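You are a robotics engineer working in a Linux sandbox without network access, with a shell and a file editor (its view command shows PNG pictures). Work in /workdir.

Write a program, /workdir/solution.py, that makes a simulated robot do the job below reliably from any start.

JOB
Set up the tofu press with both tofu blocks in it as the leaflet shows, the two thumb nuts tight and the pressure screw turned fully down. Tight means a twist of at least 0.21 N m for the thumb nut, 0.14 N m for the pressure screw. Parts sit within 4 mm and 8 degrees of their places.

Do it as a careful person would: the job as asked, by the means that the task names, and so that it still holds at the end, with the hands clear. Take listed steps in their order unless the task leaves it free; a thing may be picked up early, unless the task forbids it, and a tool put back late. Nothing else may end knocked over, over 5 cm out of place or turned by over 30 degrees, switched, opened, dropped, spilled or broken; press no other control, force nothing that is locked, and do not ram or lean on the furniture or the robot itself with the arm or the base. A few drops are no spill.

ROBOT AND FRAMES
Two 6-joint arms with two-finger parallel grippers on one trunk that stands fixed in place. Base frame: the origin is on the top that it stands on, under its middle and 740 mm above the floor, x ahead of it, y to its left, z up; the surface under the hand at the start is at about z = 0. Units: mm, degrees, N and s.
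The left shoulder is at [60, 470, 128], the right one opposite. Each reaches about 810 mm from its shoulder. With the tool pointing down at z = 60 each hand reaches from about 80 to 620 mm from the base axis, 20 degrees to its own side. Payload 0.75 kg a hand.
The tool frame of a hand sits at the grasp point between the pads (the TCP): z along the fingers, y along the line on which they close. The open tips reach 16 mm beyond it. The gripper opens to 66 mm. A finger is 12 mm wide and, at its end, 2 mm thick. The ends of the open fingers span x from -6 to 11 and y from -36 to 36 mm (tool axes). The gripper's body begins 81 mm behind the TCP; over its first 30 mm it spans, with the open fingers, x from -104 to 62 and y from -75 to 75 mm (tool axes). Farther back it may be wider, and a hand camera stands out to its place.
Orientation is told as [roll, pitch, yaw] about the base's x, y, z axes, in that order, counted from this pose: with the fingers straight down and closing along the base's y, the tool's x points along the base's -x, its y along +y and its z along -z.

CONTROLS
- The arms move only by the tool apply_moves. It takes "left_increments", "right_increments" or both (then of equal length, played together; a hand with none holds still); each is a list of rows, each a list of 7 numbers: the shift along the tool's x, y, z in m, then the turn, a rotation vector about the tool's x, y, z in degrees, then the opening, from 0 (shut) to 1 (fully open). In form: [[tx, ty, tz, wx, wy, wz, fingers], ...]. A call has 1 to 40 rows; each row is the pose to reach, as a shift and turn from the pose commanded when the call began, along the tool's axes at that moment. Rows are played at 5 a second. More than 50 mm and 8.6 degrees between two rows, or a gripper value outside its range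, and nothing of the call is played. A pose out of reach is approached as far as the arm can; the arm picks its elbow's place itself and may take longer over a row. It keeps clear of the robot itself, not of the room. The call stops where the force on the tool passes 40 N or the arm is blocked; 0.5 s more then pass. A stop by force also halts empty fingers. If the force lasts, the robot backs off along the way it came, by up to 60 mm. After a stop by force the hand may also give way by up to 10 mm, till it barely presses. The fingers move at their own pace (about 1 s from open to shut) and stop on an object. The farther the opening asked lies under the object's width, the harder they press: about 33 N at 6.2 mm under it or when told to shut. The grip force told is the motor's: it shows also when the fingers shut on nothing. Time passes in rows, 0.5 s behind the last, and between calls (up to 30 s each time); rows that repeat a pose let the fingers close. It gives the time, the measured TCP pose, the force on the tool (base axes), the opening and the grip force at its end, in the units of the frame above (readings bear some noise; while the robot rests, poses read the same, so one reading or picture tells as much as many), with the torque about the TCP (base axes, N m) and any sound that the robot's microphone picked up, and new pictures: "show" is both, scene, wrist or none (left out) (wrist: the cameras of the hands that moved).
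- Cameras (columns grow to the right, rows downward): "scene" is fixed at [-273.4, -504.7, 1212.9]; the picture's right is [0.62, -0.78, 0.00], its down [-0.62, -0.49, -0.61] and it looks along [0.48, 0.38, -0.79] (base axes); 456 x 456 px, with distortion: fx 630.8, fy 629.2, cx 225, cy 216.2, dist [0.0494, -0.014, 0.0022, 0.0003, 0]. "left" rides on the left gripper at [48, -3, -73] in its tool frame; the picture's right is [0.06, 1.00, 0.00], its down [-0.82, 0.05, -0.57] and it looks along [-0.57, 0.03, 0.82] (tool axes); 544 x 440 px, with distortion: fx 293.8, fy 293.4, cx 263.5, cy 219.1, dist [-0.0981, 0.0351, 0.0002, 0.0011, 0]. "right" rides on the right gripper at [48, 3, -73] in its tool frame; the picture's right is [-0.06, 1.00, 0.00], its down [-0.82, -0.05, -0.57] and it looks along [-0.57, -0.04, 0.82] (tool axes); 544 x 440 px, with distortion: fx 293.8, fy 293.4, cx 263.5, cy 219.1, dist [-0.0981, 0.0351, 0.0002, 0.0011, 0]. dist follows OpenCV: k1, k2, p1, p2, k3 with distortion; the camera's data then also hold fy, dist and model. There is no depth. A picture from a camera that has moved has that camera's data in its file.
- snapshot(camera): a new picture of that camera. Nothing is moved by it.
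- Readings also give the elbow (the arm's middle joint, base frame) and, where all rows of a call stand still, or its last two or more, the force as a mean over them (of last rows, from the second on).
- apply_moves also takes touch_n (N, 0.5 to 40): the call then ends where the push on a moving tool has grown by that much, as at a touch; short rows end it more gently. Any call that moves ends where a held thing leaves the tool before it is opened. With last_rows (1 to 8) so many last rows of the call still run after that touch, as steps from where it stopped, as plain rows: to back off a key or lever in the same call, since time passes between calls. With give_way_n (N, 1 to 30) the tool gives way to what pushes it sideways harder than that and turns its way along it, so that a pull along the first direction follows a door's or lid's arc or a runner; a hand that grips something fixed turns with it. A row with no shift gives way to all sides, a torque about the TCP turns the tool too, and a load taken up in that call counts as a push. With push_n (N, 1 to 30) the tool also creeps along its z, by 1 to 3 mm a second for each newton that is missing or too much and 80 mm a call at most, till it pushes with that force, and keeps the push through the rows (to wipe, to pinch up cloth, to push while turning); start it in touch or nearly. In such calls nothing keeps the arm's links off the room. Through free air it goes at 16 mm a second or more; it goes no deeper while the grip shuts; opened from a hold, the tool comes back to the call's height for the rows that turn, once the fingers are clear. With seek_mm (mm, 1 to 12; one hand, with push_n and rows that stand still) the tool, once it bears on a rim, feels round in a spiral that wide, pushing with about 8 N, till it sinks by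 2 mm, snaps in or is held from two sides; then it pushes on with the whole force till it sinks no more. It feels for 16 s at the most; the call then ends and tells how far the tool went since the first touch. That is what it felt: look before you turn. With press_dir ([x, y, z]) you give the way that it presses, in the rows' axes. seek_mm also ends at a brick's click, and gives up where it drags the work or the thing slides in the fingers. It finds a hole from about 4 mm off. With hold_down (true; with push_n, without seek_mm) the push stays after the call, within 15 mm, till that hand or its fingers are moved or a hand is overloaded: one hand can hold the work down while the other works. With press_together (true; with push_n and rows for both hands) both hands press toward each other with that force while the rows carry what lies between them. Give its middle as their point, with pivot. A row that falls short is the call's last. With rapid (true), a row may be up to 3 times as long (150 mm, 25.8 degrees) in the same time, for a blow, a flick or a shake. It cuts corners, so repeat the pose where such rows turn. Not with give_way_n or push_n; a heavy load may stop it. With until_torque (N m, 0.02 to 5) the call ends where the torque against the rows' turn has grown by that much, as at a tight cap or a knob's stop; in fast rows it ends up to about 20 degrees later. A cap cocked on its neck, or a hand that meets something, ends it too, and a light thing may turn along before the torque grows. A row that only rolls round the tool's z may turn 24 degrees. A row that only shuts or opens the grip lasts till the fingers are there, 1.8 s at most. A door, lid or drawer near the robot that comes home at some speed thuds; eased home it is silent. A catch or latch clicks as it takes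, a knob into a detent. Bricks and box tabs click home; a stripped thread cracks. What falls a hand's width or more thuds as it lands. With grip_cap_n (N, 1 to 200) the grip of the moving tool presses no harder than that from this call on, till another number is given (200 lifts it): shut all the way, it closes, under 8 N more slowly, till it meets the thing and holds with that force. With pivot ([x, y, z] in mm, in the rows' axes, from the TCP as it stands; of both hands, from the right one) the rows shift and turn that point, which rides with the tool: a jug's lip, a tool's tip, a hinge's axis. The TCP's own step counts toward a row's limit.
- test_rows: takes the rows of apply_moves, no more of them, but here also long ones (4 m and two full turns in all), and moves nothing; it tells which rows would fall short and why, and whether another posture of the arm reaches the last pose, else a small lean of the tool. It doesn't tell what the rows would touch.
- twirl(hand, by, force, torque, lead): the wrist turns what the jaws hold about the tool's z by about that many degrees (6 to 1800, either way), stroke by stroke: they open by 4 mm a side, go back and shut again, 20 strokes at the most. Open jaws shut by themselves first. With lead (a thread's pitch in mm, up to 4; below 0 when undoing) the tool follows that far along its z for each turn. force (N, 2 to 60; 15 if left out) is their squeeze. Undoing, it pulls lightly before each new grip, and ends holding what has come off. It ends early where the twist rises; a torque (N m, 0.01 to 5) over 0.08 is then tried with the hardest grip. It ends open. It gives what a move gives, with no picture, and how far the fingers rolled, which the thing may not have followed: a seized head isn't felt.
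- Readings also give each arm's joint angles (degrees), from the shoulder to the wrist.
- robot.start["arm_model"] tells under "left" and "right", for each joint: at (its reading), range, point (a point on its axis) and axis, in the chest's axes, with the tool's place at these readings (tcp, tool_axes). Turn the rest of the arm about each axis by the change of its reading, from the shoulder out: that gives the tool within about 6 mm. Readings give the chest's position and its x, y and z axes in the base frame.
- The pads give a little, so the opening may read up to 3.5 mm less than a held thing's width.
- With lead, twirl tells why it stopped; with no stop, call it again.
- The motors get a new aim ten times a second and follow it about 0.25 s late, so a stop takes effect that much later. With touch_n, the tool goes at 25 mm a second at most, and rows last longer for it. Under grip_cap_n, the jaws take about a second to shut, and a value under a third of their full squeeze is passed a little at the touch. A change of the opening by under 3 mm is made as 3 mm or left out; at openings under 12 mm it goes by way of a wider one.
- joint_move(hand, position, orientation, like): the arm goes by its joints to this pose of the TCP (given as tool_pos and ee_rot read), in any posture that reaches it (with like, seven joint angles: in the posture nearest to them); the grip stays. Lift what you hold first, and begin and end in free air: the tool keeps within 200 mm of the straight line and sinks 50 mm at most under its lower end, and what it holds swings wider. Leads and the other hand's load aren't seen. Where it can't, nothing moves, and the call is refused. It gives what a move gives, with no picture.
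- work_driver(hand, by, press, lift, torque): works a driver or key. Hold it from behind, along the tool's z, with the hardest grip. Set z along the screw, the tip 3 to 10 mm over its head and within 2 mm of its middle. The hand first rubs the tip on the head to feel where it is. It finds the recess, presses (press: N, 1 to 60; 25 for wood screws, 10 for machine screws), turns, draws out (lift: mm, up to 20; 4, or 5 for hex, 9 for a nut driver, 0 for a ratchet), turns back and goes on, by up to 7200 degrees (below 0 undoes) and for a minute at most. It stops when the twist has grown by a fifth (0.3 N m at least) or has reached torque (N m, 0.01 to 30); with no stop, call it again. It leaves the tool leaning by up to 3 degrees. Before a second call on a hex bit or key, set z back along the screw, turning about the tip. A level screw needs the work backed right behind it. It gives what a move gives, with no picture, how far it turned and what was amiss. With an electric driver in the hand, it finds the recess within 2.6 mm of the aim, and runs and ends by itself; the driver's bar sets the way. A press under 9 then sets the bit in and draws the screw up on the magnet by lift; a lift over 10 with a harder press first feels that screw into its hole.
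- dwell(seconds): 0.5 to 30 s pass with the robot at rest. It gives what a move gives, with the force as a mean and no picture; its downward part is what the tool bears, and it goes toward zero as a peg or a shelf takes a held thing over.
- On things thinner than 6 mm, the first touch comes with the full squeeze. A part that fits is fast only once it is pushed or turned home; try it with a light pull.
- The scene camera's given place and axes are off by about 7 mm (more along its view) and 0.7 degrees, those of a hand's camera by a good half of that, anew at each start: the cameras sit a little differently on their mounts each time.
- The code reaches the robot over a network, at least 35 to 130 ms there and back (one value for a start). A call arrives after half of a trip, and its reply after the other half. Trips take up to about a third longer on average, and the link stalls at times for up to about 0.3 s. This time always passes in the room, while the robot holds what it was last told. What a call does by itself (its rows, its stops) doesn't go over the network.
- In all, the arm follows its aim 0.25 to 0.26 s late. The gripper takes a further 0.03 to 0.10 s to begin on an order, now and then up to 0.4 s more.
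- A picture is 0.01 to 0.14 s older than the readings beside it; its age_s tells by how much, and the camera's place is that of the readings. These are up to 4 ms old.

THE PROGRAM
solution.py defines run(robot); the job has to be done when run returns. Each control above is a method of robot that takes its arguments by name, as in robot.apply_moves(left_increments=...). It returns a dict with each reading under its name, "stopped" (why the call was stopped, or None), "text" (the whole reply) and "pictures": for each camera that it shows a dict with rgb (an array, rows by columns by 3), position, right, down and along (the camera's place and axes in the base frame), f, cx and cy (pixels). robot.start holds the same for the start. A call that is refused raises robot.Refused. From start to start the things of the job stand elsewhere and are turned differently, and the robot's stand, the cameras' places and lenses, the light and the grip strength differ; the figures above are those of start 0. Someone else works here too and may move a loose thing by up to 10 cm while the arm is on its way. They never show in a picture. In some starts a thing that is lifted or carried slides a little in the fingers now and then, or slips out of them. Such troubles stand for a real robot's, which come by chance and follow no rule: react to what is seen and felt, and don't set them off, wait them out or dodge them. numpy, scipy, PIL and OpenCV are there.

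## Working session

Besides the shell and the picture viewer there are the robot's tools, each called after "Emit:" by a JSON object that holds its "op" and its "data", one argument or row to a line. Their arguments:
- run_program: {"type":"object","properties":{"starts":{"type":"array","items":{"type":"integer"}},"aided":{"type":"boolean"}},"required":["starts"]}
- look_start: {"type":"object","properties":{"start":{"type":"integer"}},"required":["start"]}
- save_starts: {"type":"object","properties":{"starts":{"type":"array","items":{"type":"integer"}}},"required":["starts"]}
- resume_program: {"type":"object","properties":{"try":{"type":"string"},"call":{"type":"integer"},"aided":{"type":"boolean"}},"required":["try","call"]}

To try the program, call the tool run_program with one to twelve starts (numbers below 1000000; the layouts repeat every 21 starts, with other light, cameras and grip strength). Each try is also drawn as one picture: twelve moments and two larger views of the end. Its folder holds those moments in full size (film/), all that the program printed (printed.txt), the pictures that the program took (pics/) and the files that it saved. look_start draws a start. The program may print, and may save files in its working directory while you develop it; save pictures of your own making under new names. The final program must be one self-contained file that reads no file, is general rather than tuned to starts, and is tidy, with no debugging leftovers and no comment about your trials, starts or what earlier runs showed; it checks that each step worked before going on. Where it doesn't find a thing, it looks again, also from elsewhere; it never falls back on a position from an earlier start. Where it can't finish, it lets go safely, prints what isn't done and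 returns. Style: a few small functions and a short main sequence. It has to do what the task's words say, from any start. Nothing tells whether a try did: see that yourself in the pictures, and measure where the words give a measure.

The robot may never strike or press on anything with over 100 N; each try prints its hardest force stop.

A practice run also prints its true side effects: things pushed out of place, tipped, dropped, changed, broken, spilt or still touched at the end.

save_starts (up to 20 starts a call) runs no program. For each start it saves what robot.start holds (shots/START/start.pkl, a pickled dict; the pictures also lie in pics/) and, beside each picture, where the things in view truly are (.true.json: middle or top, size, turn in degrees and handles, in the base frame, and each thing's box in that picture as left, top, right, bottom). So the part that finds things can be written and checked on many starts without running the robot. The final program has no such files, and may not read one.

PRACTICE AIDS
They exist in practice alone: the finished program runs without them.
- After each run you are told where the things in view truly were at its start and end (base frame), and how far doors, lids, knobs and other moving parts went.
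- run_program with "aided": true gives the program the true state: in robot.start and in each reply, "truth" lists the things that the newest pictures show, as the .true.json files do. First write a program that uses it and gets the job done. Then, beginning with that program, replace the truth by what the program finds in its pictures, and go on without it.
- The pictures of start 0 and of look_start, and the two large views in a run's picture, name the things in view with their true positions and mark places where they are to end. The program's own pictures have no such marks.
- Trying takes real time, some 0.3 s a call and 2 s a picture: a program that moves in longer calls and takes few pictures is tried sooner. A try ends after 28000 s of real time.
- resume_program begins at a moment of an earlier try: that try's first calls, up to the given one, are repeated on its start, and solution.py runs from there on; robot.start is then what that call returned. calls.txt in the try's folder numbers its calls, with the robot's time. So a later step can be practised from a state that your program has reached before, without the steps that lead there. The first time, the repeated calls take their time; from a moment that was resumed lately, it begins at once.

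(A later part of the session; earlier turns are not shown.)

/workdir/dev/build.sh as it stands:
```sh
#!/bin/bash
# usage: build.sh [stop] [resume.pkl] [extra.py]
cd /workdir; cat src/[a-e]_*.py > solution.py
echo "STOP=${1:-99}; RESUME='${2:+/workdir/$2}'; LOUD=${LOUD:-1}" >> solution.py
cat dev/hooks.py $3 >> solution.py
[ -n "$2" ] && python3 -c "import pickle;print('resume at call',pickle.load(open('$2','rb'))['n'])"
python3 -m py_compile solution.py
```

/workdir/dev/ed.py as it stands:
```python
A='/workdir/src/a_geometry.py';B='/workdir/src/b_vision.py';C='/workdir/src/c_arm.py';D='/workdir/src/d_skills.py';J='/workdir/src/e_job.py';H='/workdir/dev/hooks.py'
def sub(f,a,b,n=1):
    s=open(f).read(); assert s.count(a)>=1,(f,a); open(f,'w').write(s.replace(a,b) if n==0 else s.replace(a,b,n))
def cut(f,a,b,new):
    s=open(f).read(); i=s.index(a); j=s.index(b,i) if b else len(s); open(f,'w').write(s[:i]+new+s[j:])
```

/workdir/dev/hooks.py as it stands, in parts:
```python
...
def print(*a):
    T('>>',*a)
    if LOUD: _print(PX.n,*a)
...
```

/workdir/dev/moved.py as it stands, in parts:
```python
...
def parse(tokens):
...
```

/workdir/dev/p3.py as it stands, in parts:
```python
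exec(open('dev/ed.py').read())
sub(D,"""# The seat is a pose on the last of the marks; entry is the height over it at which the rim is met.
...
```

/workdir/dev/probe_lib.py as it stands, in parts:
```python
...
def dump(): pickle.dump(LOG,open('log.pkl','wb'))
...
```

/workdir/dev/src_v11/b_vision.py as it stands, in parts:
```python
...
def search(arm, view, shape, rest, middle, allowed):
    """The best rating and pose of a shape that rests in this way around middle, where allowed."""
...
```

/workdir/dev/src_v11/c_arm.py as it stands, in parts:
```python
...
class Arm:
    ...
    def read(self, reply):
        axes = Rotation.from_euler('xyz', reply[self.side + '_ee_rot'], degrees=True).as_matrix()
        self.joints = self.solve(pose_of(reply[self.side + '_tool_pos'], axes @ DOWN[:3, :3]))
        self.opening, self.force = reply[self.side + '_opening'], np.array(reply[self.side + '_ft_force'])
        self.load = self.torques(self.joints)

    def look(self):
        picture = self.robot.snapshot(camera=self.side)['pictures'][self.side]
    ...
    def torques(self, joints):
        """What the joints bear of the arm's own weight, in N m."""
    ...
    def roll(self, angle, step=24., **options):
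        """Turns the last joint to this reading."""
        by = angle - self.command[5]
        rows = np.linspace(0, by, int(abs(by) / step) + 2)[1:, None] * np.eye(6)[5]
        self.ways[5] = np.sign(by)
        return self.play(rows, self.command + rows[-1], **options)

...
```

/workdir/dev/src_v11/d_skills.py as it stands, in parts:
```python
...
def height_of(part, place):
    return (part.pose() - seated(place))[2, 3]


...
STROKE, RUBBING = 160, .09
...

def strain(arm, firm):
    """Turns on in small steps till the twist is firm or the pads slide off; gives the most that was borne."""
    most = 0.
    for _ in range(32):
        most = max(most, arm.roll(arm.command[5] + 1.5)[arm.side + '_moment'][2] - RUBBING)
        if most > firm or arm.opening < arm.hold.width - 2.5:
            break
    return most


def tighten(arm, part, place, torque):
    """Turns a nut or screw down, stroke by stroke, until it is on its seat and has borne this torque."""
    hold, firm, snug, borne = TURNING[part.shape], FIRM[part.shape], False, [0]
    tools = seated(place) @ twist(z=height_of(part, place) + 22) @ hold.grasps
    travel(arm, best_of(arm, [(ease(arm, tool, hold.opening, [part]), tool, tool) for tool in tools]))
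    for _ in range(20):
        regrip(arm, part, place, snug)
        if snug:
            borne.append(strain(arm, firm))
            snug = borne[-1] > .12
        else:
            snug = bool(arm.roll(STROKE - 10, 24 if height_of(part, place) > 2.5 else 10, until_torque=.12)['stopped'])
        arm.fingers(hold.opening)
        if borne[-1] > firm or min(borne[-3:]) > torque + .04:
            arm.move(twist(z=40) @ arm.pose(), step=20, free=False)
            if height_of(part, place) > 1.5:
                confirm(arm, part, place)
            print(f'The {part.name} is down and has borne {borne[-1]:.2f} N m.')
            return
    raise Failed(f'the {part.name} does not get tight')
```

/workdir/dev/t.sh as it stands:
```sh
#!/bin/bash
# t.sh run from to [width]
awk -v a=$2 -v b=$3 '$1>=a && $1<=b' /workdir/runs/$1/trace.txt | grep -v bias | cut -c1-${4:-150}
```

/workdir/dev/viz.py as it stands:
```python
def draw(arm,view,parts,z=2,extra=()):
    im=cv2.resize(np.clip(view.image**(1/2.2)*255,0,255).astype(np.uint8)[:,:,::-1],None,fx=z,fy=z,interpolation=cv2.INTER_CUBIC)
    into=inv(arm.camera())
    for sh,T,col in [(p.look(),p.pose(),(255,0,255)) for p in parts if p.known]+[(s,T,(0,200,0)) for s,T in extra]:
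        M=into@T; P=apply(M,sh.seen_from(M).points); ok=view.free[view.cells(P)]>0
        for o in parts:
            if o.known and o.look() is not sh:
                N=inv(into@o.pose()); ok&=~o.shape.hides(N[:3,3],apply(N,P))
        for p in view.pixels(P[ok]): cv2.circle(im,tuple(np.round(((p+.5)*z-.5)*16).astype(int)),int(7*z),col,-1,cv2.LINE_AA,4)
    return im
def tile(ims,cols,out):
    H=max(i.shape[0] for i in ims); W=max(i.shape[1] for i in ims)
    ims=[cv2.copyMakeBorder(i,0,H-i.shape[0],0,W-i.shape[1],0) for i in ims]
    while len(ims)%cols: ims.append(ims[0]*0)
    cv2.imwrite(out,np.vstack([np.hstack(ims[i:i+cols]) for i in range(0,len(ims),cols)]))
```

View /workdir/dev/m1.png

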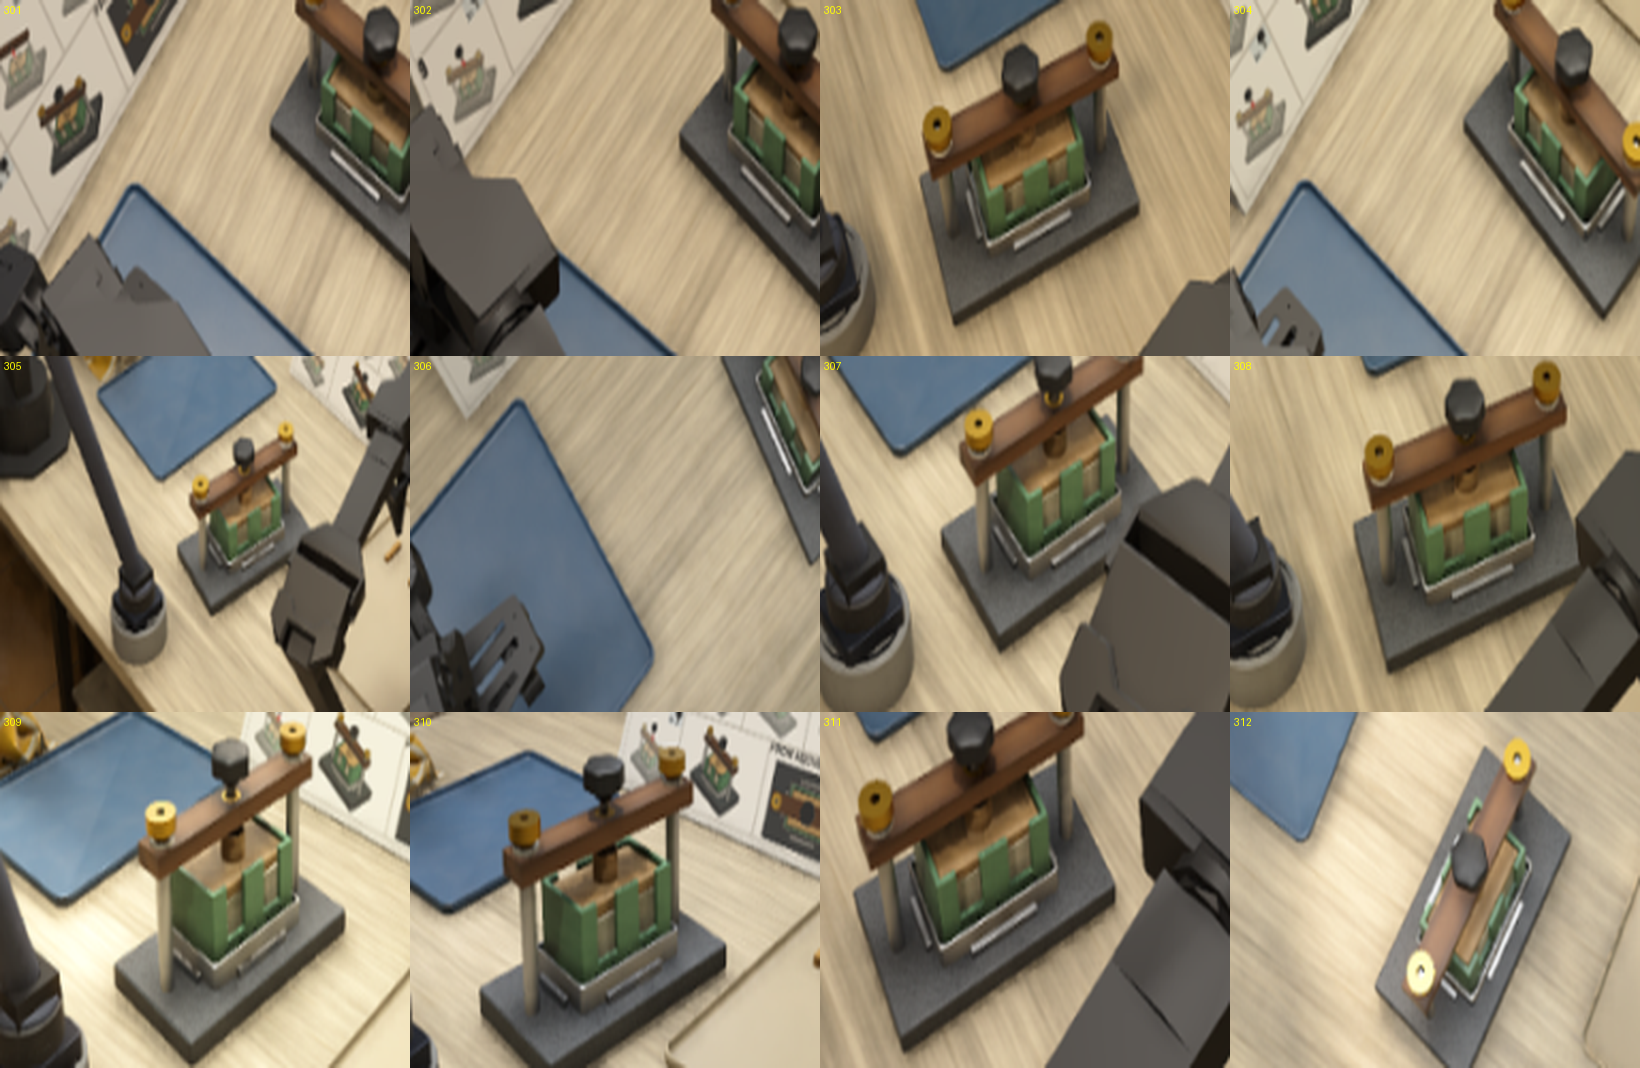

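```bash
cd /workdir; dev/t.sh 066_start279 600 636 220 | cut -c1-220; cat dev/hooks.py | head -120
```

```text
600 apply r [151.1 -17.5 169. ] F [0.5 1.1 2.2] M 0.0 op 48.3 0.0 
601 apply r [151.1 -18.3 163.3] F [-0.4  2.8  3.1] M 0.0 op 48.3 0.0 
602 apply r [153.1 -17.9 160.2] F [0.5 0.  3. ] M -0.02 op 48.3 0.0 
603 apply r [152.6 -17.9 156.4] F [0.4 0.3 2.3] M -0.03 op 48.3 0.0 
604 apply r [152.4 -18.5 153.3] F [0.5 0.7 2.3] M -0.04 op 48.3 0.0 
604    glide True [-0.2  0.2  0.9] [-0.   0.1  0.1]
605 apply r [152.  -18.6 151.9] F [ 0.2 -0.5  1. ] M 0.01 op 28.3 15.5 {'grip_cap_n': 16.0}
606 apply r [152.  -18.6 151.9] F [-0.7 -0.6 -0.3] M -0.02 op 28.3 15.8 
606 >> regrip [ 0.1 -0.4  2.2]
607 apply r [152.3 -17.6 151. ] F [-0.7 -1.4 -0.5] M 0.1 op 27.4 15.0 {'until_torque': 0.12}
608 apply r [152.5 -19.  150.6] F [0.3 0.  0.1] M 0.05 op 48.3 0.1 
609 apply r [153.1 -17.  175.6] F [ 0.4 -0.2 -3.2] M 0.08 op 48.3 0.0 
610 apply r [153.3 -17.8 178.6] F [1.5 3.9 0.5] M -0.05 op 48.3 0.0 
611    obs base 0.6011074392691149 r0.60 s0.87/53 r0.65 s0.94/68 shift [-0.3 -0.1  0.  -0.  -0.   0.1] at [239.9 -21.8  -0.2]
611    obs cross bar 0.725239433524816 r0.73 s0.95/120 shift [-0.  0. -0.  0. -0. -0.] at [239.7 -21.8 113.3]
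611    obs thumb nut 0.8481482280489474 r0.85 s0.98/60 shift [ 0.1 -0.4 -1.   0.1  0.   4.1] at [148.1 -14.3 134.5]
612 apply r [151.  -19.3 171.9] F [-0.3  1.6  1.6] M -0.04 op 48.3 0.1 
613 apply r [152.4 -19.5 165.1] F [0.3 0.7 2.5] M 0.08 op 48.3 0.1 
614 apply r [152.6 -18.3 161.5] F [0.2 2.1 2. ] M -0.1 op 48.3 0.0 
615 apply r [151.6 -17.2 159.5] F [-0.5  1.3  2.6] M -0.04 op 48.3 0.1 
616 apply r [152.5 -17.7 155.2] F [-1.3  1.2  2.3] M -0.03 op 48.3 0.1 
617 apply r [152.4 -19.2 150.3] F [0.6 2.  2.1] M -0.02 op 48.3 0.1 
617    glide True [-0.1  0.8  2.9] [0.3 0.1 0.1]
618 apply r [151.8 -18.6 149.7] F [-1.  -1.3  0.5] M 0.01 op 28.1 15.7 {'grip_cap_n': 16.0}
619 apply r [151.8 -18.5 149.7] F [-0.6 -2.3  1.1] M -0.02 op 28.1 16.2 
619 >> regrip [ 0.  -0.4  1.2]
620 apply r [152.6 -17.9 148.7] F [1.4 3.9 0.9] M 0.09 op 27.1 15.6 {'until_torque': 0.12}
621 apply r [152.2 -18.9 148.7] F [-0.4  0.3  1.6] M -0.02 op 48.3 0.1 
622 apply r [151.1 -17.5 173.2] F [-1.   1.5 -3. ] M -0.06 op 48.3 0.2 
623 apply r [153.3 -16.9 176.6] F [0.6 5.1 0.5] M -0.05 op 48.3 0.0 
624    obs base 0.574947974073109 r0.57 s0.94/53 shift [-0.1 -0.   0.  -0.  -0.   0. ] at [239.8 -22.   -0.2]
624    obs cross bar 0.7273244245083366 r0.73 s0.95/119 shift [-0.  0. -0.  0. -0. -0.] at [239.7 -21.9 113.3]
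624    obs thumb nut 0.843077872520689 r0.84 s0.94/60 shift [  0.2  -0.3  -0.8   0.1  -0.  -10.4] at [148.2 -14.3 133.7]
625 apply r [151.9 -20.4 170.5] F [-0.5  2.   2.2] M 0.05 op 48.3 0.0 
626 apply r [152.1 -18.2 166. ] F [-0.4  2.2  1.8] M 0.05 op 48.3 0.0 
627 apply r [152.6 -18.2 162.5] F [-0.4  0.8  2.1] M -0.04 op 48.3 0.1 
628 apply r [152.9 -17.5 158.3] F [0.4 1.4 3.2] M 0.0 op 48.3 0.0 
629 apply r [152.  -18.8 153.8] F [ 0.  -1.5  1. ] M -0.07 op 48.3 0.0 
630 apply r [152.1 -18.5 150.3] F [0.1 2.8 2. ] M 0.07 op 48.3 0.2 
630    glide True [0.3 0.2 2.1] [-0.   0.2  0.2]
631 apply r [152.  -18.7 149.2] F [-0.1 -2.5 -0.9] M 0.11 op 28.1 14.7 {'grip_cap_n': 16.0}
632 apply r [152.  -18.7 149.2] F [-0.5 -2.1 -0.5] M 0.14 op 28.1 14.8 
632 >> regrip [ 0.1 -0.3  0.4]
633 apply r [129.1 -13.6 148.5] F [-0.3  2.6  2.7] M -0.11 op 0.0 20.9 {'until_torque': 0.12} stopped in row 25 (right hand): the held thing left the tool; the commanded pose is now the measured one
633 >> second nut: the right arm was stopped: stopped in row 25 (right hand): the held thing left the tool; the commanded pose is now the measured one
634 apply l [268.9 428.8 262.5] F [-0.1 -0.3  0.7] M 0.01 op 66.0 0.0 
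635 apply r [129.5 -13.8 148.2] F [-1.6 -3.7 -1.9] M -0.06 op 12.0 0.0 
636 apply r [129.3 -13.8 197.6] F [-0.7 -4.2 -3.2] M 0.08 op 12.0 0.0 

# ================= development hooks
import pickle, traceback, time, os
np.set_printoptions(precision=1,suppress=True,linewidth=200)
exec(open('/workdir/dev/viz.py').read())
class Proxy:
    def __init__(s,r): s.r=r; s.n=0; s.start=r.start; s.Refused=r.Refused; s.truth=[]; s.out=open('trace.txt','w')
    def __getattr__(s,k):
        f=getattr(s.r,k)
        def g(**kw):
            s.n+=1; rep=f(**kw); s.truth=rep.get('truth') or s.truth
            if k=='snapshot': s.pic=rep['pictures'][kw['camera']]
            elif k=='test_rows': T('test',rep['text'][:400])
            else:
                h=kw.get('hand') or ('left' if 'left_increments' in kw else 'right')
                extra=[l for l in rep['text'].split('\n') if not l.startswith(('t:','stops so','left_','right_','chest','left joints','right joints'))]
                T(k[:5],h[0],np.array(rep[h+'_tool_pos']),'F',np.array(rep[h+'_ft_force']),'M',rep[h+'_moment'][2],'op',rep[h+'_opening'],rep[h+'_grasp_force'],{a:b for a,b in kw.items() if 'incr' not in a and a!='hand'} or '',*extra)
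            return rep
        return g
PX=None
def T(*a): _print(PX.n,*a,file=PX.out,flush=True)
_print=print
def print(*a):
    T('>>',*a)
    if LOUD: _print(PX.n,*a)
Q=[]
_polish=View.polish; _fit=View.fit
def polish(*a): r=_polish(*a); Q.append('r%.2f'%r[0]); return r
def fit(*a): r=_fit(*a); Q.append('s%.2f/%d'%(r[3],len(a[1][0]))); return r
View.polish=polish; View.fit=fit
_observe=observe
def observe(arm,view,part):
    Q.clear(); b4=part.local(); ok=_observe(arm,view,part)
    if ok or Q!=['r0.18']*2: T('   obs',part.name,ok,*Q,'shift',between(b4,part.local()),'at',part.pose()[:3,3])
    return ok
_lower=lower
def lower(arm,place,h,*a):
    r=_lower(arm,place,h,*a); T('>> lowered',arm.held.name,h,(arm.held.pose()-seated(place))[:3,3],between(arm.held.pose(),seated(place))[3:]); return r
_offset=offset
def offset(arm,part,place,*a):
    r=_offset(arm,part,place,*a); T('>> off',part.name,r); return r
_regrip=regrip
_strain=strain
def strain(arm,f): r=_strain(arm,f); T('>> strain',round(r,2)); return r
def regrip(arm,part,place,*a):
    r=_regrip(arm,part,place,*a); T('>> regrip',(part.pose()-seated(place))[:3,3]); return r
_posts=posts_of
def posts_of(b): r=_posts(b); T('   posts',r.ravel()); return r
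_glide=Arm.glide
def glide(s,goal,point=ORIGIN,way=-UP,**k):
    r=_glide(s,goal,point,way,**k); T('   glide',r,apply(goal,point)-apply(s.pose(),point),between(s.pose(),goal)[3:]); return r
Arm.glide=glide
_search=search
def search(arm,view,shape,*a):
    r=_search(arm,view,shape,*a); T('   search',[k for k,v in globals().items() if v is shape][0],round(r[0],2),r[1][:3,3]); return r
_look=Arm.look; LAST=[]
def flush():
    while LAST:
        arm,view,n,pic,truth=LAST.pop(); pickle.dump(dict(n=n,pic=pic,truth=truth,side=arm.side,cam=arm.camera(),tcp=arm.pose(),mount=arm.mount,opening=arm.opening,parts=[(p.name,p.pose(),isinstance(p.carrier,Arm)) for p in arm.belief.parts if p.known]),open('l%04d.pkl'%n,'wb')); cv2.imwrite('v%04d.jpg'%n,draw(arm,view,arm.belief.parts,1.5),[1,85])
def look(s):
    flush(); v=_look(s); T('   bias',s.belief.mean[s.bias],s.belief.mean[s.sag][3:5]); LAST.append((s,v,PX.n,PX.pic,PX.truth)); return v
Arm.look=look
_play=Arm.play
def play(s,*a,**k): flush(); return _play(s,*a,**k)
Arm.play=play
NAMES='BASE PAN MOLD TOFU PLATE BAR WASHER NUT SCREW HOLDER'.split()
def save(b,k):
    st={'n':PX.n,'k':k,'working':b.working and b.working.side,'mean':b.left.belief.mean,'spread':b.left.belief.spread,
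        'arms':[{a:v for a,v in vars(x).items() if a not in('robot','belief','held','hold')} for x in(b.left,b.right)],
        'parts':[{a:((getattr(v,'side',None) or b.left.belief.parts.index(v)+1) if a=='carrier' and v else v) for a,v in vars(p).items() if a not in('belief','shape')} for p in b.left.belief.parts]}
    try: pickle.dump(st,open('ck%d.pkl'%k,'wb'))
    except Exception as e: _print('ck',e)
def load(path):
    st=pickle.load(open(path,'rb')); PX.start=pickle.load(open('/workdir/shots/0/start.pkl','rb')); b=Bench(PX); B=b.left.belief
    B.mean,B.spread=st['mean'],st['spread']
    if 'sag' not in st['arms'][0]:
        for d,x in zip(st['arms'],(b.left,b.right)): d['sag']=B.add([.01,.01,.01,1,1,.01]); d['index']=np.r_[d['index'],d['sag']]; d['load']=x.torques(d['joints'])
    for x,d in zip((b.left,b.right),st['arms']): vars(x).update(d)
    for p,d in zip(B.parts,st['parts']):
        vars(p).update(d)
        if isinstance(p.carrier,str): p.carrier=getattr(b,p.carrier); p.carrier.held=p
        elif p.carrier: p.carrier=B.parts[p.carrier-1]
    b.working=st.get('working') and getattr(b,st['working'])
    PX.n=st['n']; return b,st['k']
def run(robot):
    global PX; PX=Proxy(robot); T0=time.time()
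    import cProfile; PROF=cProfile.Profile(time.process_time) if os.path.exists('/workdir/dev/PROF') else None
    if PROF: PROF.enable()
    b,k0=load(RESUME) if RESUME else (Bench(PX),0)
    try:
        for k,(name,step) in list(enumerate(steps(b)))[k0:STOP]:
            save(b,k); print('== step',k,name)
            if not manage(b,name,step): break
        save(b,STOP); print('== end')
        if 'after' in globals(): after(b)
        elif STOP==99:
            for arm in (b.left,b.right): succeeds('withdrawing',withdraw,arm)
    except Exception: _print(PX.n,traceback.format_exc()[-700:])
    flush(); T('   cpu',time.process_time(),'wall',time.time()-T0); _print('last step',k,name,'calls',PX.n)
    if PROF: PROF.disable(); PROF.dump_stats('prof.out')
```

```bash
cd /workdir; dev/t.sh 052_start150 693 695 200 | grep apply| cut -c1-130; dev/t.sh 064_start257 655 657 200 | grep apply | cut -c1-130; cat > dev/strokes.py <<'E'
import sys,glob,re,numpy as np
rows=[]
for d in sum((glob.glob('/workdir/runs/%s_start*'%a) for a in sys.argv[1:]),[]):
    L=open(d+'/trace.txt').read().split('\n'); step=None
    for i,l in enumerate(L):
        if '== step' in l: step=int(l.split('step')[1].split()[0])
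        if "'until_torque': 0.12" in l and 'regrip' in L[i-1]:
            num=lambda s:[float(x) for x in re.findall(r'-?\d+\.?\d*(?:e-?\d+)?',s)]
            h=num(L[i-1].split('regrip')[1])[2]
            m0=float(L[i-2].split(' M ')[1].split()[0]); m1=float(l.split(' M ')[1].split()[0])
            p0=np.array(num(L[i-2].split('[')[1].split(']')[0])); p1=np.array(num(l.split('[')[1].split(']')[0]))
            op=float(l.split(' op ')[1].split()[0])
            row=re.search(r'row (\d+)',l)
            rows.append((step,h,m0,m1,np.linalg.norm((p1-p0)[:2]),op,0 if not row else int(row.group(1)),'left the tool' in l,d[14:],l.split()[0]))
import pickle; pickle.dump(rows,open('/workdir/dev/strokes.pkl','wb'))
R=np.array([r[:8] for r in rows],float)
for name,sel in (('nut',R[:,0]<11),('screw',R[:,0]==11)):
    X=R[sel]; print(name,len(X),'m0 pct',np.percentile(X[:,2],[1,10,50,90,99]))
    for lo,hi in ((-5,0),(0,.3),(.3,.6),(.6,.9),(.9,1.2),(1.2,1.6),(1.6,2.5),(2.5,40)):
        Y=X[(X[:,1]>=lo)&(X[:,1]<hi)]
        if len(Y): print('  h',lo,hi,'n',len(Y),'stopped',int((Y[:,6]>0).sum()),'median row',np.median(Y[Y[:,6]>0,6]) if (Y[:,6]>0).any() else '-', 'walk>3',int((Y[:,4]>3).sum()),'left',int(Y[:,7].sum()),'m1 free',np.round(np.percentile(Y[Y[:,6]==0,3],[10,50,90,100]),2) if (Y[:,6]==0).any() else '')
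for r in rows:
    if r[4]>4.5: print([round(x,2) if isinstance(x,float) else x for x in r])
E
python3 dev/strokes.py 052 062 064 065 066 068
```

```text
693 apply r [159.5 -10.7 148.7] F [-0.1  0.1  1.9] M 0.15 op 28.0 13.9 {'grip_cap_n': 16}
694 apply r [159.5 -10.7 148.7] F [-0.3  0.5  1.9] M 0.11 op 28.0 13.9 
695 apply r [136.7  -6.8 147.2] F [0.  0.8 1.1] M -0.1 op 0.0 17.6 {'until_torque': 0.12} stopped in row 25 (right hand): the held
655 apply r [136.3 -20.2 153. ] F [ 0.  -3.8 -1.2] M 0.12 op 28.0 13.9 {'grip_cap_n': 16.0}
656 apply r [136.3 -20.2 153. ] F [-0.2 -2.7  0.8] M 0.1 op 28.0 13.8 
657 apply r [114.1 -16.7 151.4] F [-0.1  1.1  0.4] M -0.05 op 0.0 19.2 {'until_torque': 0.12} stopped in row 25 (right hand): the 
nut 969 m0 pct [-0.08 -0.04  0.01  0.06  0.11]
  h -5 0 n 17 stopped 17 median row 13.0 walk>3 3 left 0 m1 free 
  h 0 0.3 n 34 stopped 34 median row 13.0 walk>3 2 left 1 m1 free 
  h 0.3 0.6 n 42 stopped 41 median row 13.0 walk>3 7 left 2 m1 free [0.07 0.07 0.07 0.07]
  h 0.6 0.9 n 29 stopped 20 median row 12.0 walk>3 3 left 0 m1 free [0.07 0.1  0.13 0.13]
  h 0.9 1.2 n 36 stopped 18 median row 11.0 walk>3 1 left 0 m1 free [0.07 0.11 0.13 0.16]
  h 1.2 1.6 n 58 stopped 11 median row 12.0 walk>3 12 left 0 m1 free [0.07 0.1  0.12 0.16]
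  h 1.6 2.5 n 106 stopped 0 median row - walk>3 18 left 0 m1 free [0.06 0.09 0.12 0.16]
  h 2.5 40 n 647 stopped 0 median row - walk>3 149 left 0 m1 free [0.05 0.09 0.11 0.15]
screw 482 m0 pct [-0.11   -0.05    0.      0.05    0.1019]
  h 0 0.3 n 4 stopped 4 median row 4.5 walk>3 0 left 0 m1 free 
  h 0.3 0.6 n 1 stopped 1 median row 5.0 walk>3 0 left 0 m1 free 
  h 0.6 0.9 n 1 stopped 1 median row 2.0 walk>3 0 left 0 m1 free 
  h 0.9 1.2 n 3 stopped 3 median row 31.0 walk>3 0 left 0 m1 free 
  h 1.2 1.6 n 21 stopped 20 median row 31.0 walk>3 1 left 0 m1 free [0.1 0.1 0.1 0.1]
  h 1.6 2.5 n 44 stopped 39 median row 31.0 walk>3 0 left 0 m1 free [0.11 0.11 0.13 0.14]
  h 2.5 40 n 408 stopped 2 median row 13.0 walk>3 3 left 0 m1 free [0.06 0.08 0.11 0.15]
[9, 1.3, 0.02, 0.08, np.float64(5.05), 27.1, 0, False, '052_start158', '493']
[9, 6.6, 0.03, 0.11, np.float64(4.55), 27.3, 0, False, '052_start139', '447']
[9, 5.6, -0.01, 0.08, np.float64(6.04), 27.3, 0, False, '052_start139', '460']
[9, 6.5, 0.01, 0.09, np.float64(5.22), 27.3, 0, False, '052_start142', '456']
[9, 1.5, 0.08, 0.1, np.float64(7.6), 27.3, 0, False, '052_start142', '520']
[9, 6.6, -0.03, 0.1, np.float64(5.5), 29.0, 0, False, '052_start157', '406']
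[9, 4.7, -0.02, 0.09, np.float64(5.73), 27.4, 0, False, '052_start144', '449']
[9, 6.6, 0.0, 0.12, np.float64(6.56), 27.4, 0, False, '052_start150', '449']
[9, 2.5, 0.0, 0.14, np.float64(6.32), 27.4, 0, False, '052_start150', '498']
[10, -0.0, 0.11, -0.1, np.float64(23.13), 0.0, 25, True, '052_start150', '695']
[10, -0.4, 0.01, -0.12, np.float64(4.53), 28.6, 6, False, '052_start150', '714']
[9, 2.0, 0.0, 0.11, np.float64(5.15), 27.4, 0, False, '052_start148', '533']
[9, 7.3, -0.02, 0.1, np.float64(5.87), 27.2, 0, False, '052_start143', '417']
[9, 4.6, -0.01, 0.08, np.float64(4.52), 27.3, 0, False, '052_start143', '453']
[9, 5.3, 0.03, 0.1, np.float64(6.83), 27.4, 0, False, '052_start153', '453']
[9, 7.2, 0.07, 0.1, np.float64(5.64), 27.2, 0, False, '062_start244', '493']
[9, 6.4, 0.02, 0.08, np.float64(6.77), 27.2, 0, False, '062_start244', '505']
[9, 7.1, 0.04, 0.11, np.float64(4.84), 27.2, 0, False, '062_start230', '444']
[9, 1.9, -0.03, 0.06, np.float64(4.59), 27.3, 0, False, '062_start246', '477']
[9, 5.3, -0.04, 0.08, np.float64(9.38), 27.1, 0, False, '062_start222', '453']
[9, 2.1, -0.01, 0.09, np.float64(5.3), 27.4, 0, False, '062_start222', '491']
[9, 7.1, 0.04, 0.05, np.float64(5.46), 27.3, 0, False, '062_start231', '404']
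[9, 6.1, -0.01, 0.08, np.float64(6.22), 27.3, 0, False, '062_start231', '417']
[9, 5.1, -0.05, 0.11, np.float64(5.1), 27.3, 0, False, '062_start231', '430']
[9, 1.4, 0.01, 0.09, np.float64(6.15), 27.3, 0, False, '062_start242', '534']
[9, 4.6, 0.02, 0.13, np.float64(6.22), 27.4, 0, False, '062_start223', '559']
[9, 7.0, 0.04, 0.11, np.float64(6.53), 27.2, 0, False, '062_start227', '426']
[9, 6.2, 0.02, 0.09, np.float64(5.59), 27.4, 0, False, '062_start227', '439']
[9, 2.9, 0.03, 0.14, np.float64(6.72), 27.2, 0, False, '062_start227', '476']
[9, 4.4, -0.06, 0.09, np.float64(6.13), 27.4, 0, False, '064_start256', '435']
[9, 3.9, -0.09, 0.09, np.float64(5.02), 27.2, 0, False, '064_start255', '440']
[9, 2.9, 0.0, 0.1, np.float64(4.96), 27.2, 0, False, '064_start255', '452']
[9, 7.9, -0.02, 0.04, np.float64(5.33), 29.2, 0, False, '064_start259', '421']
[9, 3.6, 0.04, 0.07, np.float64(5.56), 27.2, 0, False, '064_start259', '472']
[9, 7.4, -0.05, 0.14, np.float64(6.49), 27.2, 0, False, '064_start254', '438']
[9, 5.4, -0.04, 0.08, np.float64(4.89), 27.2, 0, False, '064_start254', '463']
[9, 5.5, -0.04, 0.08, np.float64(6.26), 27.2, 0, False, '064_start260', '407']
[9, 7.1, 0.0, 0.11, np.float64(6.77), 27.4, 0, False, '064_start251', '439']
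[9, 0.7, 0.1, -0.14, np.float64(4.83), 27.1, 17, False, '064_start251', '518']
[9, 6.9, -0.03, 0.1, np.float64(6.75), 27.3, 0, False, '064_start258', '396']
[9, 5.7, 0.01, 0.13, np.float64(5.91), 27.3, 0, False, '064_start258', '408']
[9, 3.4, 0.03, 0.08, np.float64(4.7), 27.3, 0, False, '064_start258', '433']
[9, 2.1, 0.02, 0.13, np.float64(4.61), 27.3, 0, False, '064_start258', '446']
[9, 1.0, 0.02, 0.08, np.float64(6.56), 27.3, 0, False, '064_start258', '458']
[9, 3.9, 0.03, 0.08, np.float64(5.2), 27.3, 0, False, '064_start252', '459']
[9, 1.8, -0.03, 0.11, np.float64(5.5), 27.3, 0, False, '064_start252', '484']
[9, 7.4, -0.03, 0.12, np.float64(6.77), 27.2, 0, False, '064_start257', '428']
[9, 6.5, 0.08, 0.13, np.float64(6.05), 27.2, 0, False, '064_start257', '441']
[9, 4.3, -0.04, 0.11, np.float64(8.16), 27.2, 0, False, '064_start257', '466']
[9, 3.4, 0.01, 0.1, np.float64(4.8), 27.2, 0, False, '064_start257', '478']
[10, 0.5, 0.1, -0.05, np.float64(22.47), 0.0, 25, True, '064_start257', '657']
[9, 7.5, 0.0, 0.09, np.float64(7.09), 27.2, 0, False, '065_start263', '424']
[9, 6.2, 0.07, 0.07, np.float64(6.17), 27.2, 0, False, '065_start267', '430']
[9, 5.4, 0.04, 0.11, np.float64(7.65), 27.2, 0, False, '065_start267', '443']
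[9, 2.8, 0.02, 0.1, np.float64(8.76), 27.2, 0, False, '065_start267', '468']
[9, 1.7, 0.01, 0.12, np.float64(5.29), 27.2, 0, False, '065_start267', '481']
[9, 5.3, -0.02, 0.12, np.float64(5.43), 27.4, 0, False, '065_start262', '439']
[9, 5.7, -0.04, 0.1, np.float64(7.99), 27.4, 0, False, '065_start270', '433']
[9, 4.9, -0.01, 0.11, np.float64(7.77), 27.4, 0, False, '065_start270', '445']
[9, 3.9, 0.04, 0.07, np.float64(6.46), 27.4, 0, False, '065_start270', '458']
[9, 2.7, 0.01, 0.09, np.float64(9.35), 27.1, 0, False, '065_start270', '470']
[9, 1.4, -0.04, 0.14, np.float64(5.73), 27.1, 0, False, '065_start270', '482']
[9, 6.7, -0.02, 0.05, np.float64(5.15), 27.4, 0, False, '065_start266', '409']
[9, 5.8, -0.07, 0.08, np.float64(5.46), 27.4, 0, False, '065_start266', '421']
[9, 2.7, 0.06, 0.07, np.float64(5.69), 27.4, 0, False, '065_start266', '459']
[9, 1.8, 0.02, 0.11, np.float64(8.54), 27.1, 0, False, '065_start266', '471']
[10, 5.5, -0.04, 0.11, np.float64(5.46), 27.1, 0, False, '065_start266', '573']
[9, 6.8, 0.02, 0.06, np.float64(7.05), 27.3, 0, False, '065_start268', '422']
[9, 7.8, 0.0, 0.06, np.float64(4.96), 27.4, 0, False, '065_start265', '441']
[9, 6.8, -0.01, 0.1, np.float64(4.67), 27.4, 0, False, '065_start271', '434']
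[9, 5.8, -0.02, 0.06, np.float64(5.91), 27.4, 0, False, '065_start271', '447']
[9, 4.7, -0.01, 0.13, np.float64(4.58), 27.4, 0, False, '065_start271', '459']
[9, 3.6, -0.04, 0.14, np.float64(7.34), 27.2, 0, False, '065_start271', '471']
[9, 1.5, -0.02, 0.1, np.float64(5.55), 27.4, 0, False, '065_start271', '496']
[9, 2.1, 0.09, 0.11, np.float64(5.29), 27.4, 0, False, '065_start269', '518']
[9, 4.2, 0.01, 0.1, np.float64(5.91), 27.4, 0, False, '066_start283', '444']
[10, 0.4, 0.14, -0.11, np.float64(23.46), 0.0, 25, True, '066_start279', '633']
[9, 7.3, -0.04, 0.06, np.float64(5.36), 27.1, 0, False, '066_start274', '452']
[9, 6.3, 0.04, 0.08, np.float64(7.02), 27.4, 0, False, '066_start274', '465']
[9, 4.1, 0.06, 0.1, np.float64(4.58), 27.4, 0, False, '066_start274', '490']
[9, 6.5, 0.03, 0.12, np.float64(5.35), 27.7, 0, False, '066_start276', '414']
[9, 3.3, -0.01, 0.1, np.float64(5.16), 27.2, 0, False, '066_start276', '450']
[9, 2.2, 0.0, 0.16, np.float64(6.18), 25.8, 0, False, '066_start276', '463']
[9, 1.3, 0.1, 0.16, np.float64(8.32), 27.2, 0, False, '066_start276', '474']
[9, 7.1, 0.06, 0.06, np.float64(5.35), 27.2, 0, False, '066_start278', '417']
[9, 6.2, 0.01, 0.07, np.float64(6.13), 27.2, 0, False, '066_start278', '429']
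[9, 5.1, 0.12, 0.1, np.float64(5.8), 25.7, 0, False, '066_start278', '442']
[9, 2.9, 0.04, 0.15, np.float64(5.25), 27.2, 0, False, '066_start278', '466']
[9, 1.6, 0.02, 0.12, np.float64(4.72), 27.2, 0, False, '066_start278', '478']
[9, 6.8, -0.02, 0.11, np.float64(7.38), 27.3, 0, False, '066_start275', '410']
[9, 7.6, -0.01, 0.07, np.float64(5.77), 27.4, 0, False, '066_start277', '493']
[9, 4.7, 0.03, 0.08, np.float64(5.51), 27.3, 0, False, '066_start277', '531']
[9, 1.2, 0.05, -0.22, np.float64(8.04), 26.0, 15, False, '066_start277', '568']
[9, 6.7, 0.03, 0.11, np.float64(5.19), 27.4, 0, False, '066_start273', '427']
[9, 1.2, -0.01, 0.08, np.float64(4.79), 27.4, 0, False, '066_start273', '491']
[9, 6.1, 0.0, 0.04, np.float64(5.73), 27.3, 0, False, '066_start280', '430']
[9, 4.1, 0.04, 0.08, np.float64(5.1), 27.3, 0, False, '066_start280', '454']
[9, 7.6, -0.01, 0.06, np.float64(4.94), 27.3, 0, False, '066_start281', '398']
[9, 5.7, -0.01, 0.09, np.float64(7.45), 27.5, 0, False, '068_start292', '476']
[9, 6.1, 0.03, 0.14, np.float64(5.61), 27.2, 0, False, '068_start290', '432']
[9, 2.9, 0.03, 0.1, np.float64(5.05), 27.2, 0, False, '068_start290', '470']
[9, 5.5, 0.01, 0.1, np.float64(5.65), 27.4, 0, False, '068_start291', '454']
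[9, 3.3, -0.06, 0.08, np.float64(7.61), 27.4, 0, False, '068_start291', '477']
[9, 2.3, 0.1, 0.07, np.float64(4.52), 27.4, 0, False, '068_start291', '489']
[10, 3.9, -0.05, 0.11, np.float64(4.7), 27.4, 0, False, '068_start291', '607']
[9, 3.8, -0.03, 0.12, np.float64(4.61), 27.4, 0, False, '068_start286', '455']
[9, 2.4, 0.02, 0.08, np.float64(4.56), 27.3, 0, False, '068_start289', '474']
[9, 6.0, 0.01, 0.08, np.float64(5.5), 27.4, 0, False, '068_start287', '452']
[9, 7.3, 0.12, 0.11, np.float64(6.69), 29.4, 0, False, '068_start297', '405']
[9, 6.4, -0.16, 0.1, np.float64(6.62), 27.3, 0, False, '068_start297', '418']
[9, 5.5, -0.02, 0.14, np.float64(6.58), 27.3, 0, False, '068_start297', '429']
[9, 3.3, -0.02, 0.09, np.float64(5.74), 27.3, 0, False, '068_start300', '432']
[9, 7.7, 0.01, 0.09, np.float64(4.79), 27.2, 0, False, '068_start298', '431']
[9, 5.5, 0.06, 0.07, np.float64(4.74), 27.4, 0, False, '068_start298', '455']
[9, 4.4, 0.05, 0.06, np.float64(4.53), 27.2, 0, False, '068_start298', '468']
```

```bash
cd /workdir; cat > solution.py <<'E'
import numpy as np
def run(robot):
    m=robot.start['right_moment'][2]; limit=float(np.clip(.16-m,.02,.12)); p=np.array(robot.start['right_tool_pos'])
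    rows=[[0,0,0,0,0,9.7*(k+1),0] for k in range(32)]
    r=robot.apply_moves(right_increments=rows, until_torque=limit)
    print('m0',m,'limit',limit,r['stopped'],np.array(r['right_tool_pos'])-p,r['right_opening'],r['right_moment'])
E
```

```text
(no output)
```

Emit:
{"op": "resume_program", "data": {
  "try": "066_start279",
  "call": 632
}}

```text
start 279: the program ran to its end; ended at 961 s after 1 calls; force stops 0; side effects: tp nut0 is still touched; picture: runs/070_start279/film.png
truly, at the start (base frame, mm): tofu press base middle [330.0, -4.0, 71.0], turned -20.0 degrees; drip pan middle [271.0, 360.0, 14.0], turned -90.0 degrees; tofu mold middle [374.0, 360.0, 35.0], turned -90.0 degrees; tofu block middle [455.0, 370.0, 24.0], turned 9.0 degrees; tofu block middle [476.0, 277.0, 24.0], turned -105.0 degrees; pressing plate middle [258.0, -254.0, 19.0], turned -87.0 degrees; cross bar middle [328.0, -251.0, 12.0], turned -87.0 degrees; nylon washer middle [423.0, -177.0, 15.0], turned -87.0 degrees; nylon washer middle [425.0, -237.0, 15.0], turned -87.0 degrees; thumb nut middle [475.0, -175.0, 12.0], turned -87.0 degrees; thumb nut middle [469.0, -254.0, 12.0], turned 92.0 degrees; pressure screw middle [563.0, -227.0, 14.0], turned 137.0 degrees; beige prep tray middle [361.0, -250.0, 15.0], turned -87.0 degrees; tofu press leaflet middle [636.0, 63.0, 133.0], turned -90.0 degrees; blue prep tray middle [366.0, 350.0, 6.0], turned -90.0 degrees
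truly, at the end (base frame, mm): tofu press base middle [241.0, -20.0, 71.0], turned -6.0 degrees; drip pan middle [240.0, -21.0, 32.0], turned -6.0 degrees; tofu mold middle [241.0, -19.0, 57.0], turned -6.0 degrees; tofu block middle [265.0, -22.0, 54.0], turned -6.0 degrees; tofu block middle [215.0, -17.0, 54.0], turned -6.0 degrees; pressing plate middle [241.0, -19.0, 89.0], turned -6.0 degrees; cross bar middle [241.0, -20.0, 120.0], turned 174.0 degrees; nylon washer middle [332.0, -30.0, 130.0], turned -3.0 degrees; nylon washer middle [150.0, -11.0, 130.0], turned -18.0 degrees; thumb nut middle [149.0, -11.0, 140.0], turned -175.0 degrees; thumb nut middle [332.0, -29.0, 140.0], turned 49.0 degrees; pressure screw middle [563.0, -227.0, 14.0], turned 137.0 degrees; napkin middle [322.0, 564.0, 17.0], its own corners [[263.0, 627.0, 1.0], [244.0, 487.0, 1.0], [401.0, 498.0, 1.0], [384.0, 644.0, 1.0]], 25% lying open; blue prep tray middle [366.0, 350.0, 6.0], turned -90.0 degrees; beige prep tray middle [361.0, -250.0, 15.0], turned -88.0 degrees
m0 0.1 limit 0.06 stopped in row 14 (right hand): the torque grew by the amount asked; the commanded pose is now the measured one [ 1.2 -0.2 -0.4] 27.4 [0.02, 0.01, -0.09]
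```

Emit:
{"op": "resume_program", "data": {
  "try": "064_start257",
  "call": 656
}}

```text
start 257: the program ran to its end; ended at 955 s after 1 calls; force stops 0; side effects: tp nut0 is still touched; picture: runs/071_start257/film.png
truly, at the start (base frame, mm): tofu press base middle [340.0, 13.0, 71.0], turned 3.0 degrees; drip pan middle [271.0, 360.0, 14.0], turned -90.0 degrees; tofu mold middle [374.0, 360.0, 35.0], turned -90.0 degrees; tofu block middle [476.0, 360.0, 24.0], turned 60.0 degrees; tofu block middle [478.0, 277.0, 24.0], turned -178.0 degrees; pressing plate middle [257.0, -237.0, 19.0], turned -94.0 degrees; cross bar middle [326.0, -242.0, 12.0], turned -94.0 degrees; nylon washer middle [429.0, -180.0, 15.0], turned -94.0 degrees; nylon washer middle [425.0, -240.0, 15.0], turned -94.0 degrees; thumb nut middle [485.0, -326.0, 12.0], turned 56.0 degrees; thumb nut middle [478.0, -244.0, 12.0], turned -94.0 degrees; pressure screw middle [264.0, -133.0, 24.0], turned 29.0 degrees; beige prep tray middle [359.0, -245.0, 15.0], turned -94.0 degrees; tofu press leaflet middle [649.0, 54.0, 133.0], turned -89.0 degrees; blue prep tray middle [366.0, 350.0, 6.0], turned -90.0 degrees
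truly, at the end (base frame, mm): tofu press base middle [232.0, -28.0, 71.0], turned -9.0 degrees; drip pan middle [231.0, -28.0, 32.0], turned -9.0 degrees; tofu mold middle [231.0, -27.0, 57.0], turned -9.0 degrees; tofu block middle [258.0, -32.0, 54.0], turned -9.0 degrees; tofu block middle [206.0, -23.0, 54.0], turned -9.0 degrees; pressing plate middle [231.0, -27.0, 89.0], turned -9.0 degrees; cross bar middle [232.0, -27.0, 120.0], turned 171.0 degrees; nylon washer middle [141.0, -14.0, 130.0], turned -36.0 degrees; nylon washer middle [322.0, -42.0, 130.0], turned -13.0 degrees; thumb nut middle [141.0, -14.0, 140.0], turned 145.0 degrees; thumb nut middle [322.0, -42.0, 140.0], turned -126.0 degrees; pressure screw middle [263.0, -131.0, 24.0], turned 119.0 degrees; napkin middle [322.0, 564.0, 17.0], its own corners [[263.0, 627.0, 1.0], [244.0, 487.0, 1.0], [401.0, 498.0, 1.0], [384.0, 644.0, 1.0]], 25% lying open; blue prep tray middle [366.0, 350.0, 6.0], turned -90.0 degrees; beige prep tray middle [359.0, -245.0, 15.0], turned -94.0 degrees
m0 0.1 limit 0.06 stopped in row 17 (right hand): the torque grew by the amount asked; the commanded pose is now the measured one [-1.9 -5.4 -1.5] 26.0 [0.08, -0.04, -0.21]
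```

```bash
cd /workdir; python3 - <<'E'
exec(open('dev/ed.py').read())
sub(C,"""        self.load = self.torques(self.joints)

    def look""","""        self.load, self.moment = self.torques(self.joints), reply[self.side + '_moment'][2]

    def look""")
sub(D,"""        most = max(most, arm.roll(arm.command[5] + 1.5)[arm.side + '_moment'][2] - RUBBING)
""","""        arm.roll(arm.command[5] + 1.5)
        most = max(most, arm.moment - RUBBING)
""")
sub(D,'''def strain(arm, firm):''','''def spin(arm, near):
    """Turns a light stroke and tells if the seat stopped it; near the seat, the twist at its start counts too."""
    step, rise = (10, float(np.clip(.16 - arm.moment, .02, .12))) if near else (24, .12)
    return bool(arm.roll(STROKE - 10, step, until_torque=rise)['stopped'])


def strain(arm, firm):''')
sub(D,"""            snug = bool(arm.roll(STROKE - 10, 24 if height_of(part, place) > 2.5 else 10, until_torque=.12)['stopped'])
""","""            snug = spin(arm, height_of(part, place) < 2.5)
""")
E
cp -r src dev/src_v12; LOUD=0 dev/build.sh; python3 -c "import ast;ast.parse(open('solution.py').read())"
```

```text
(no output)
```

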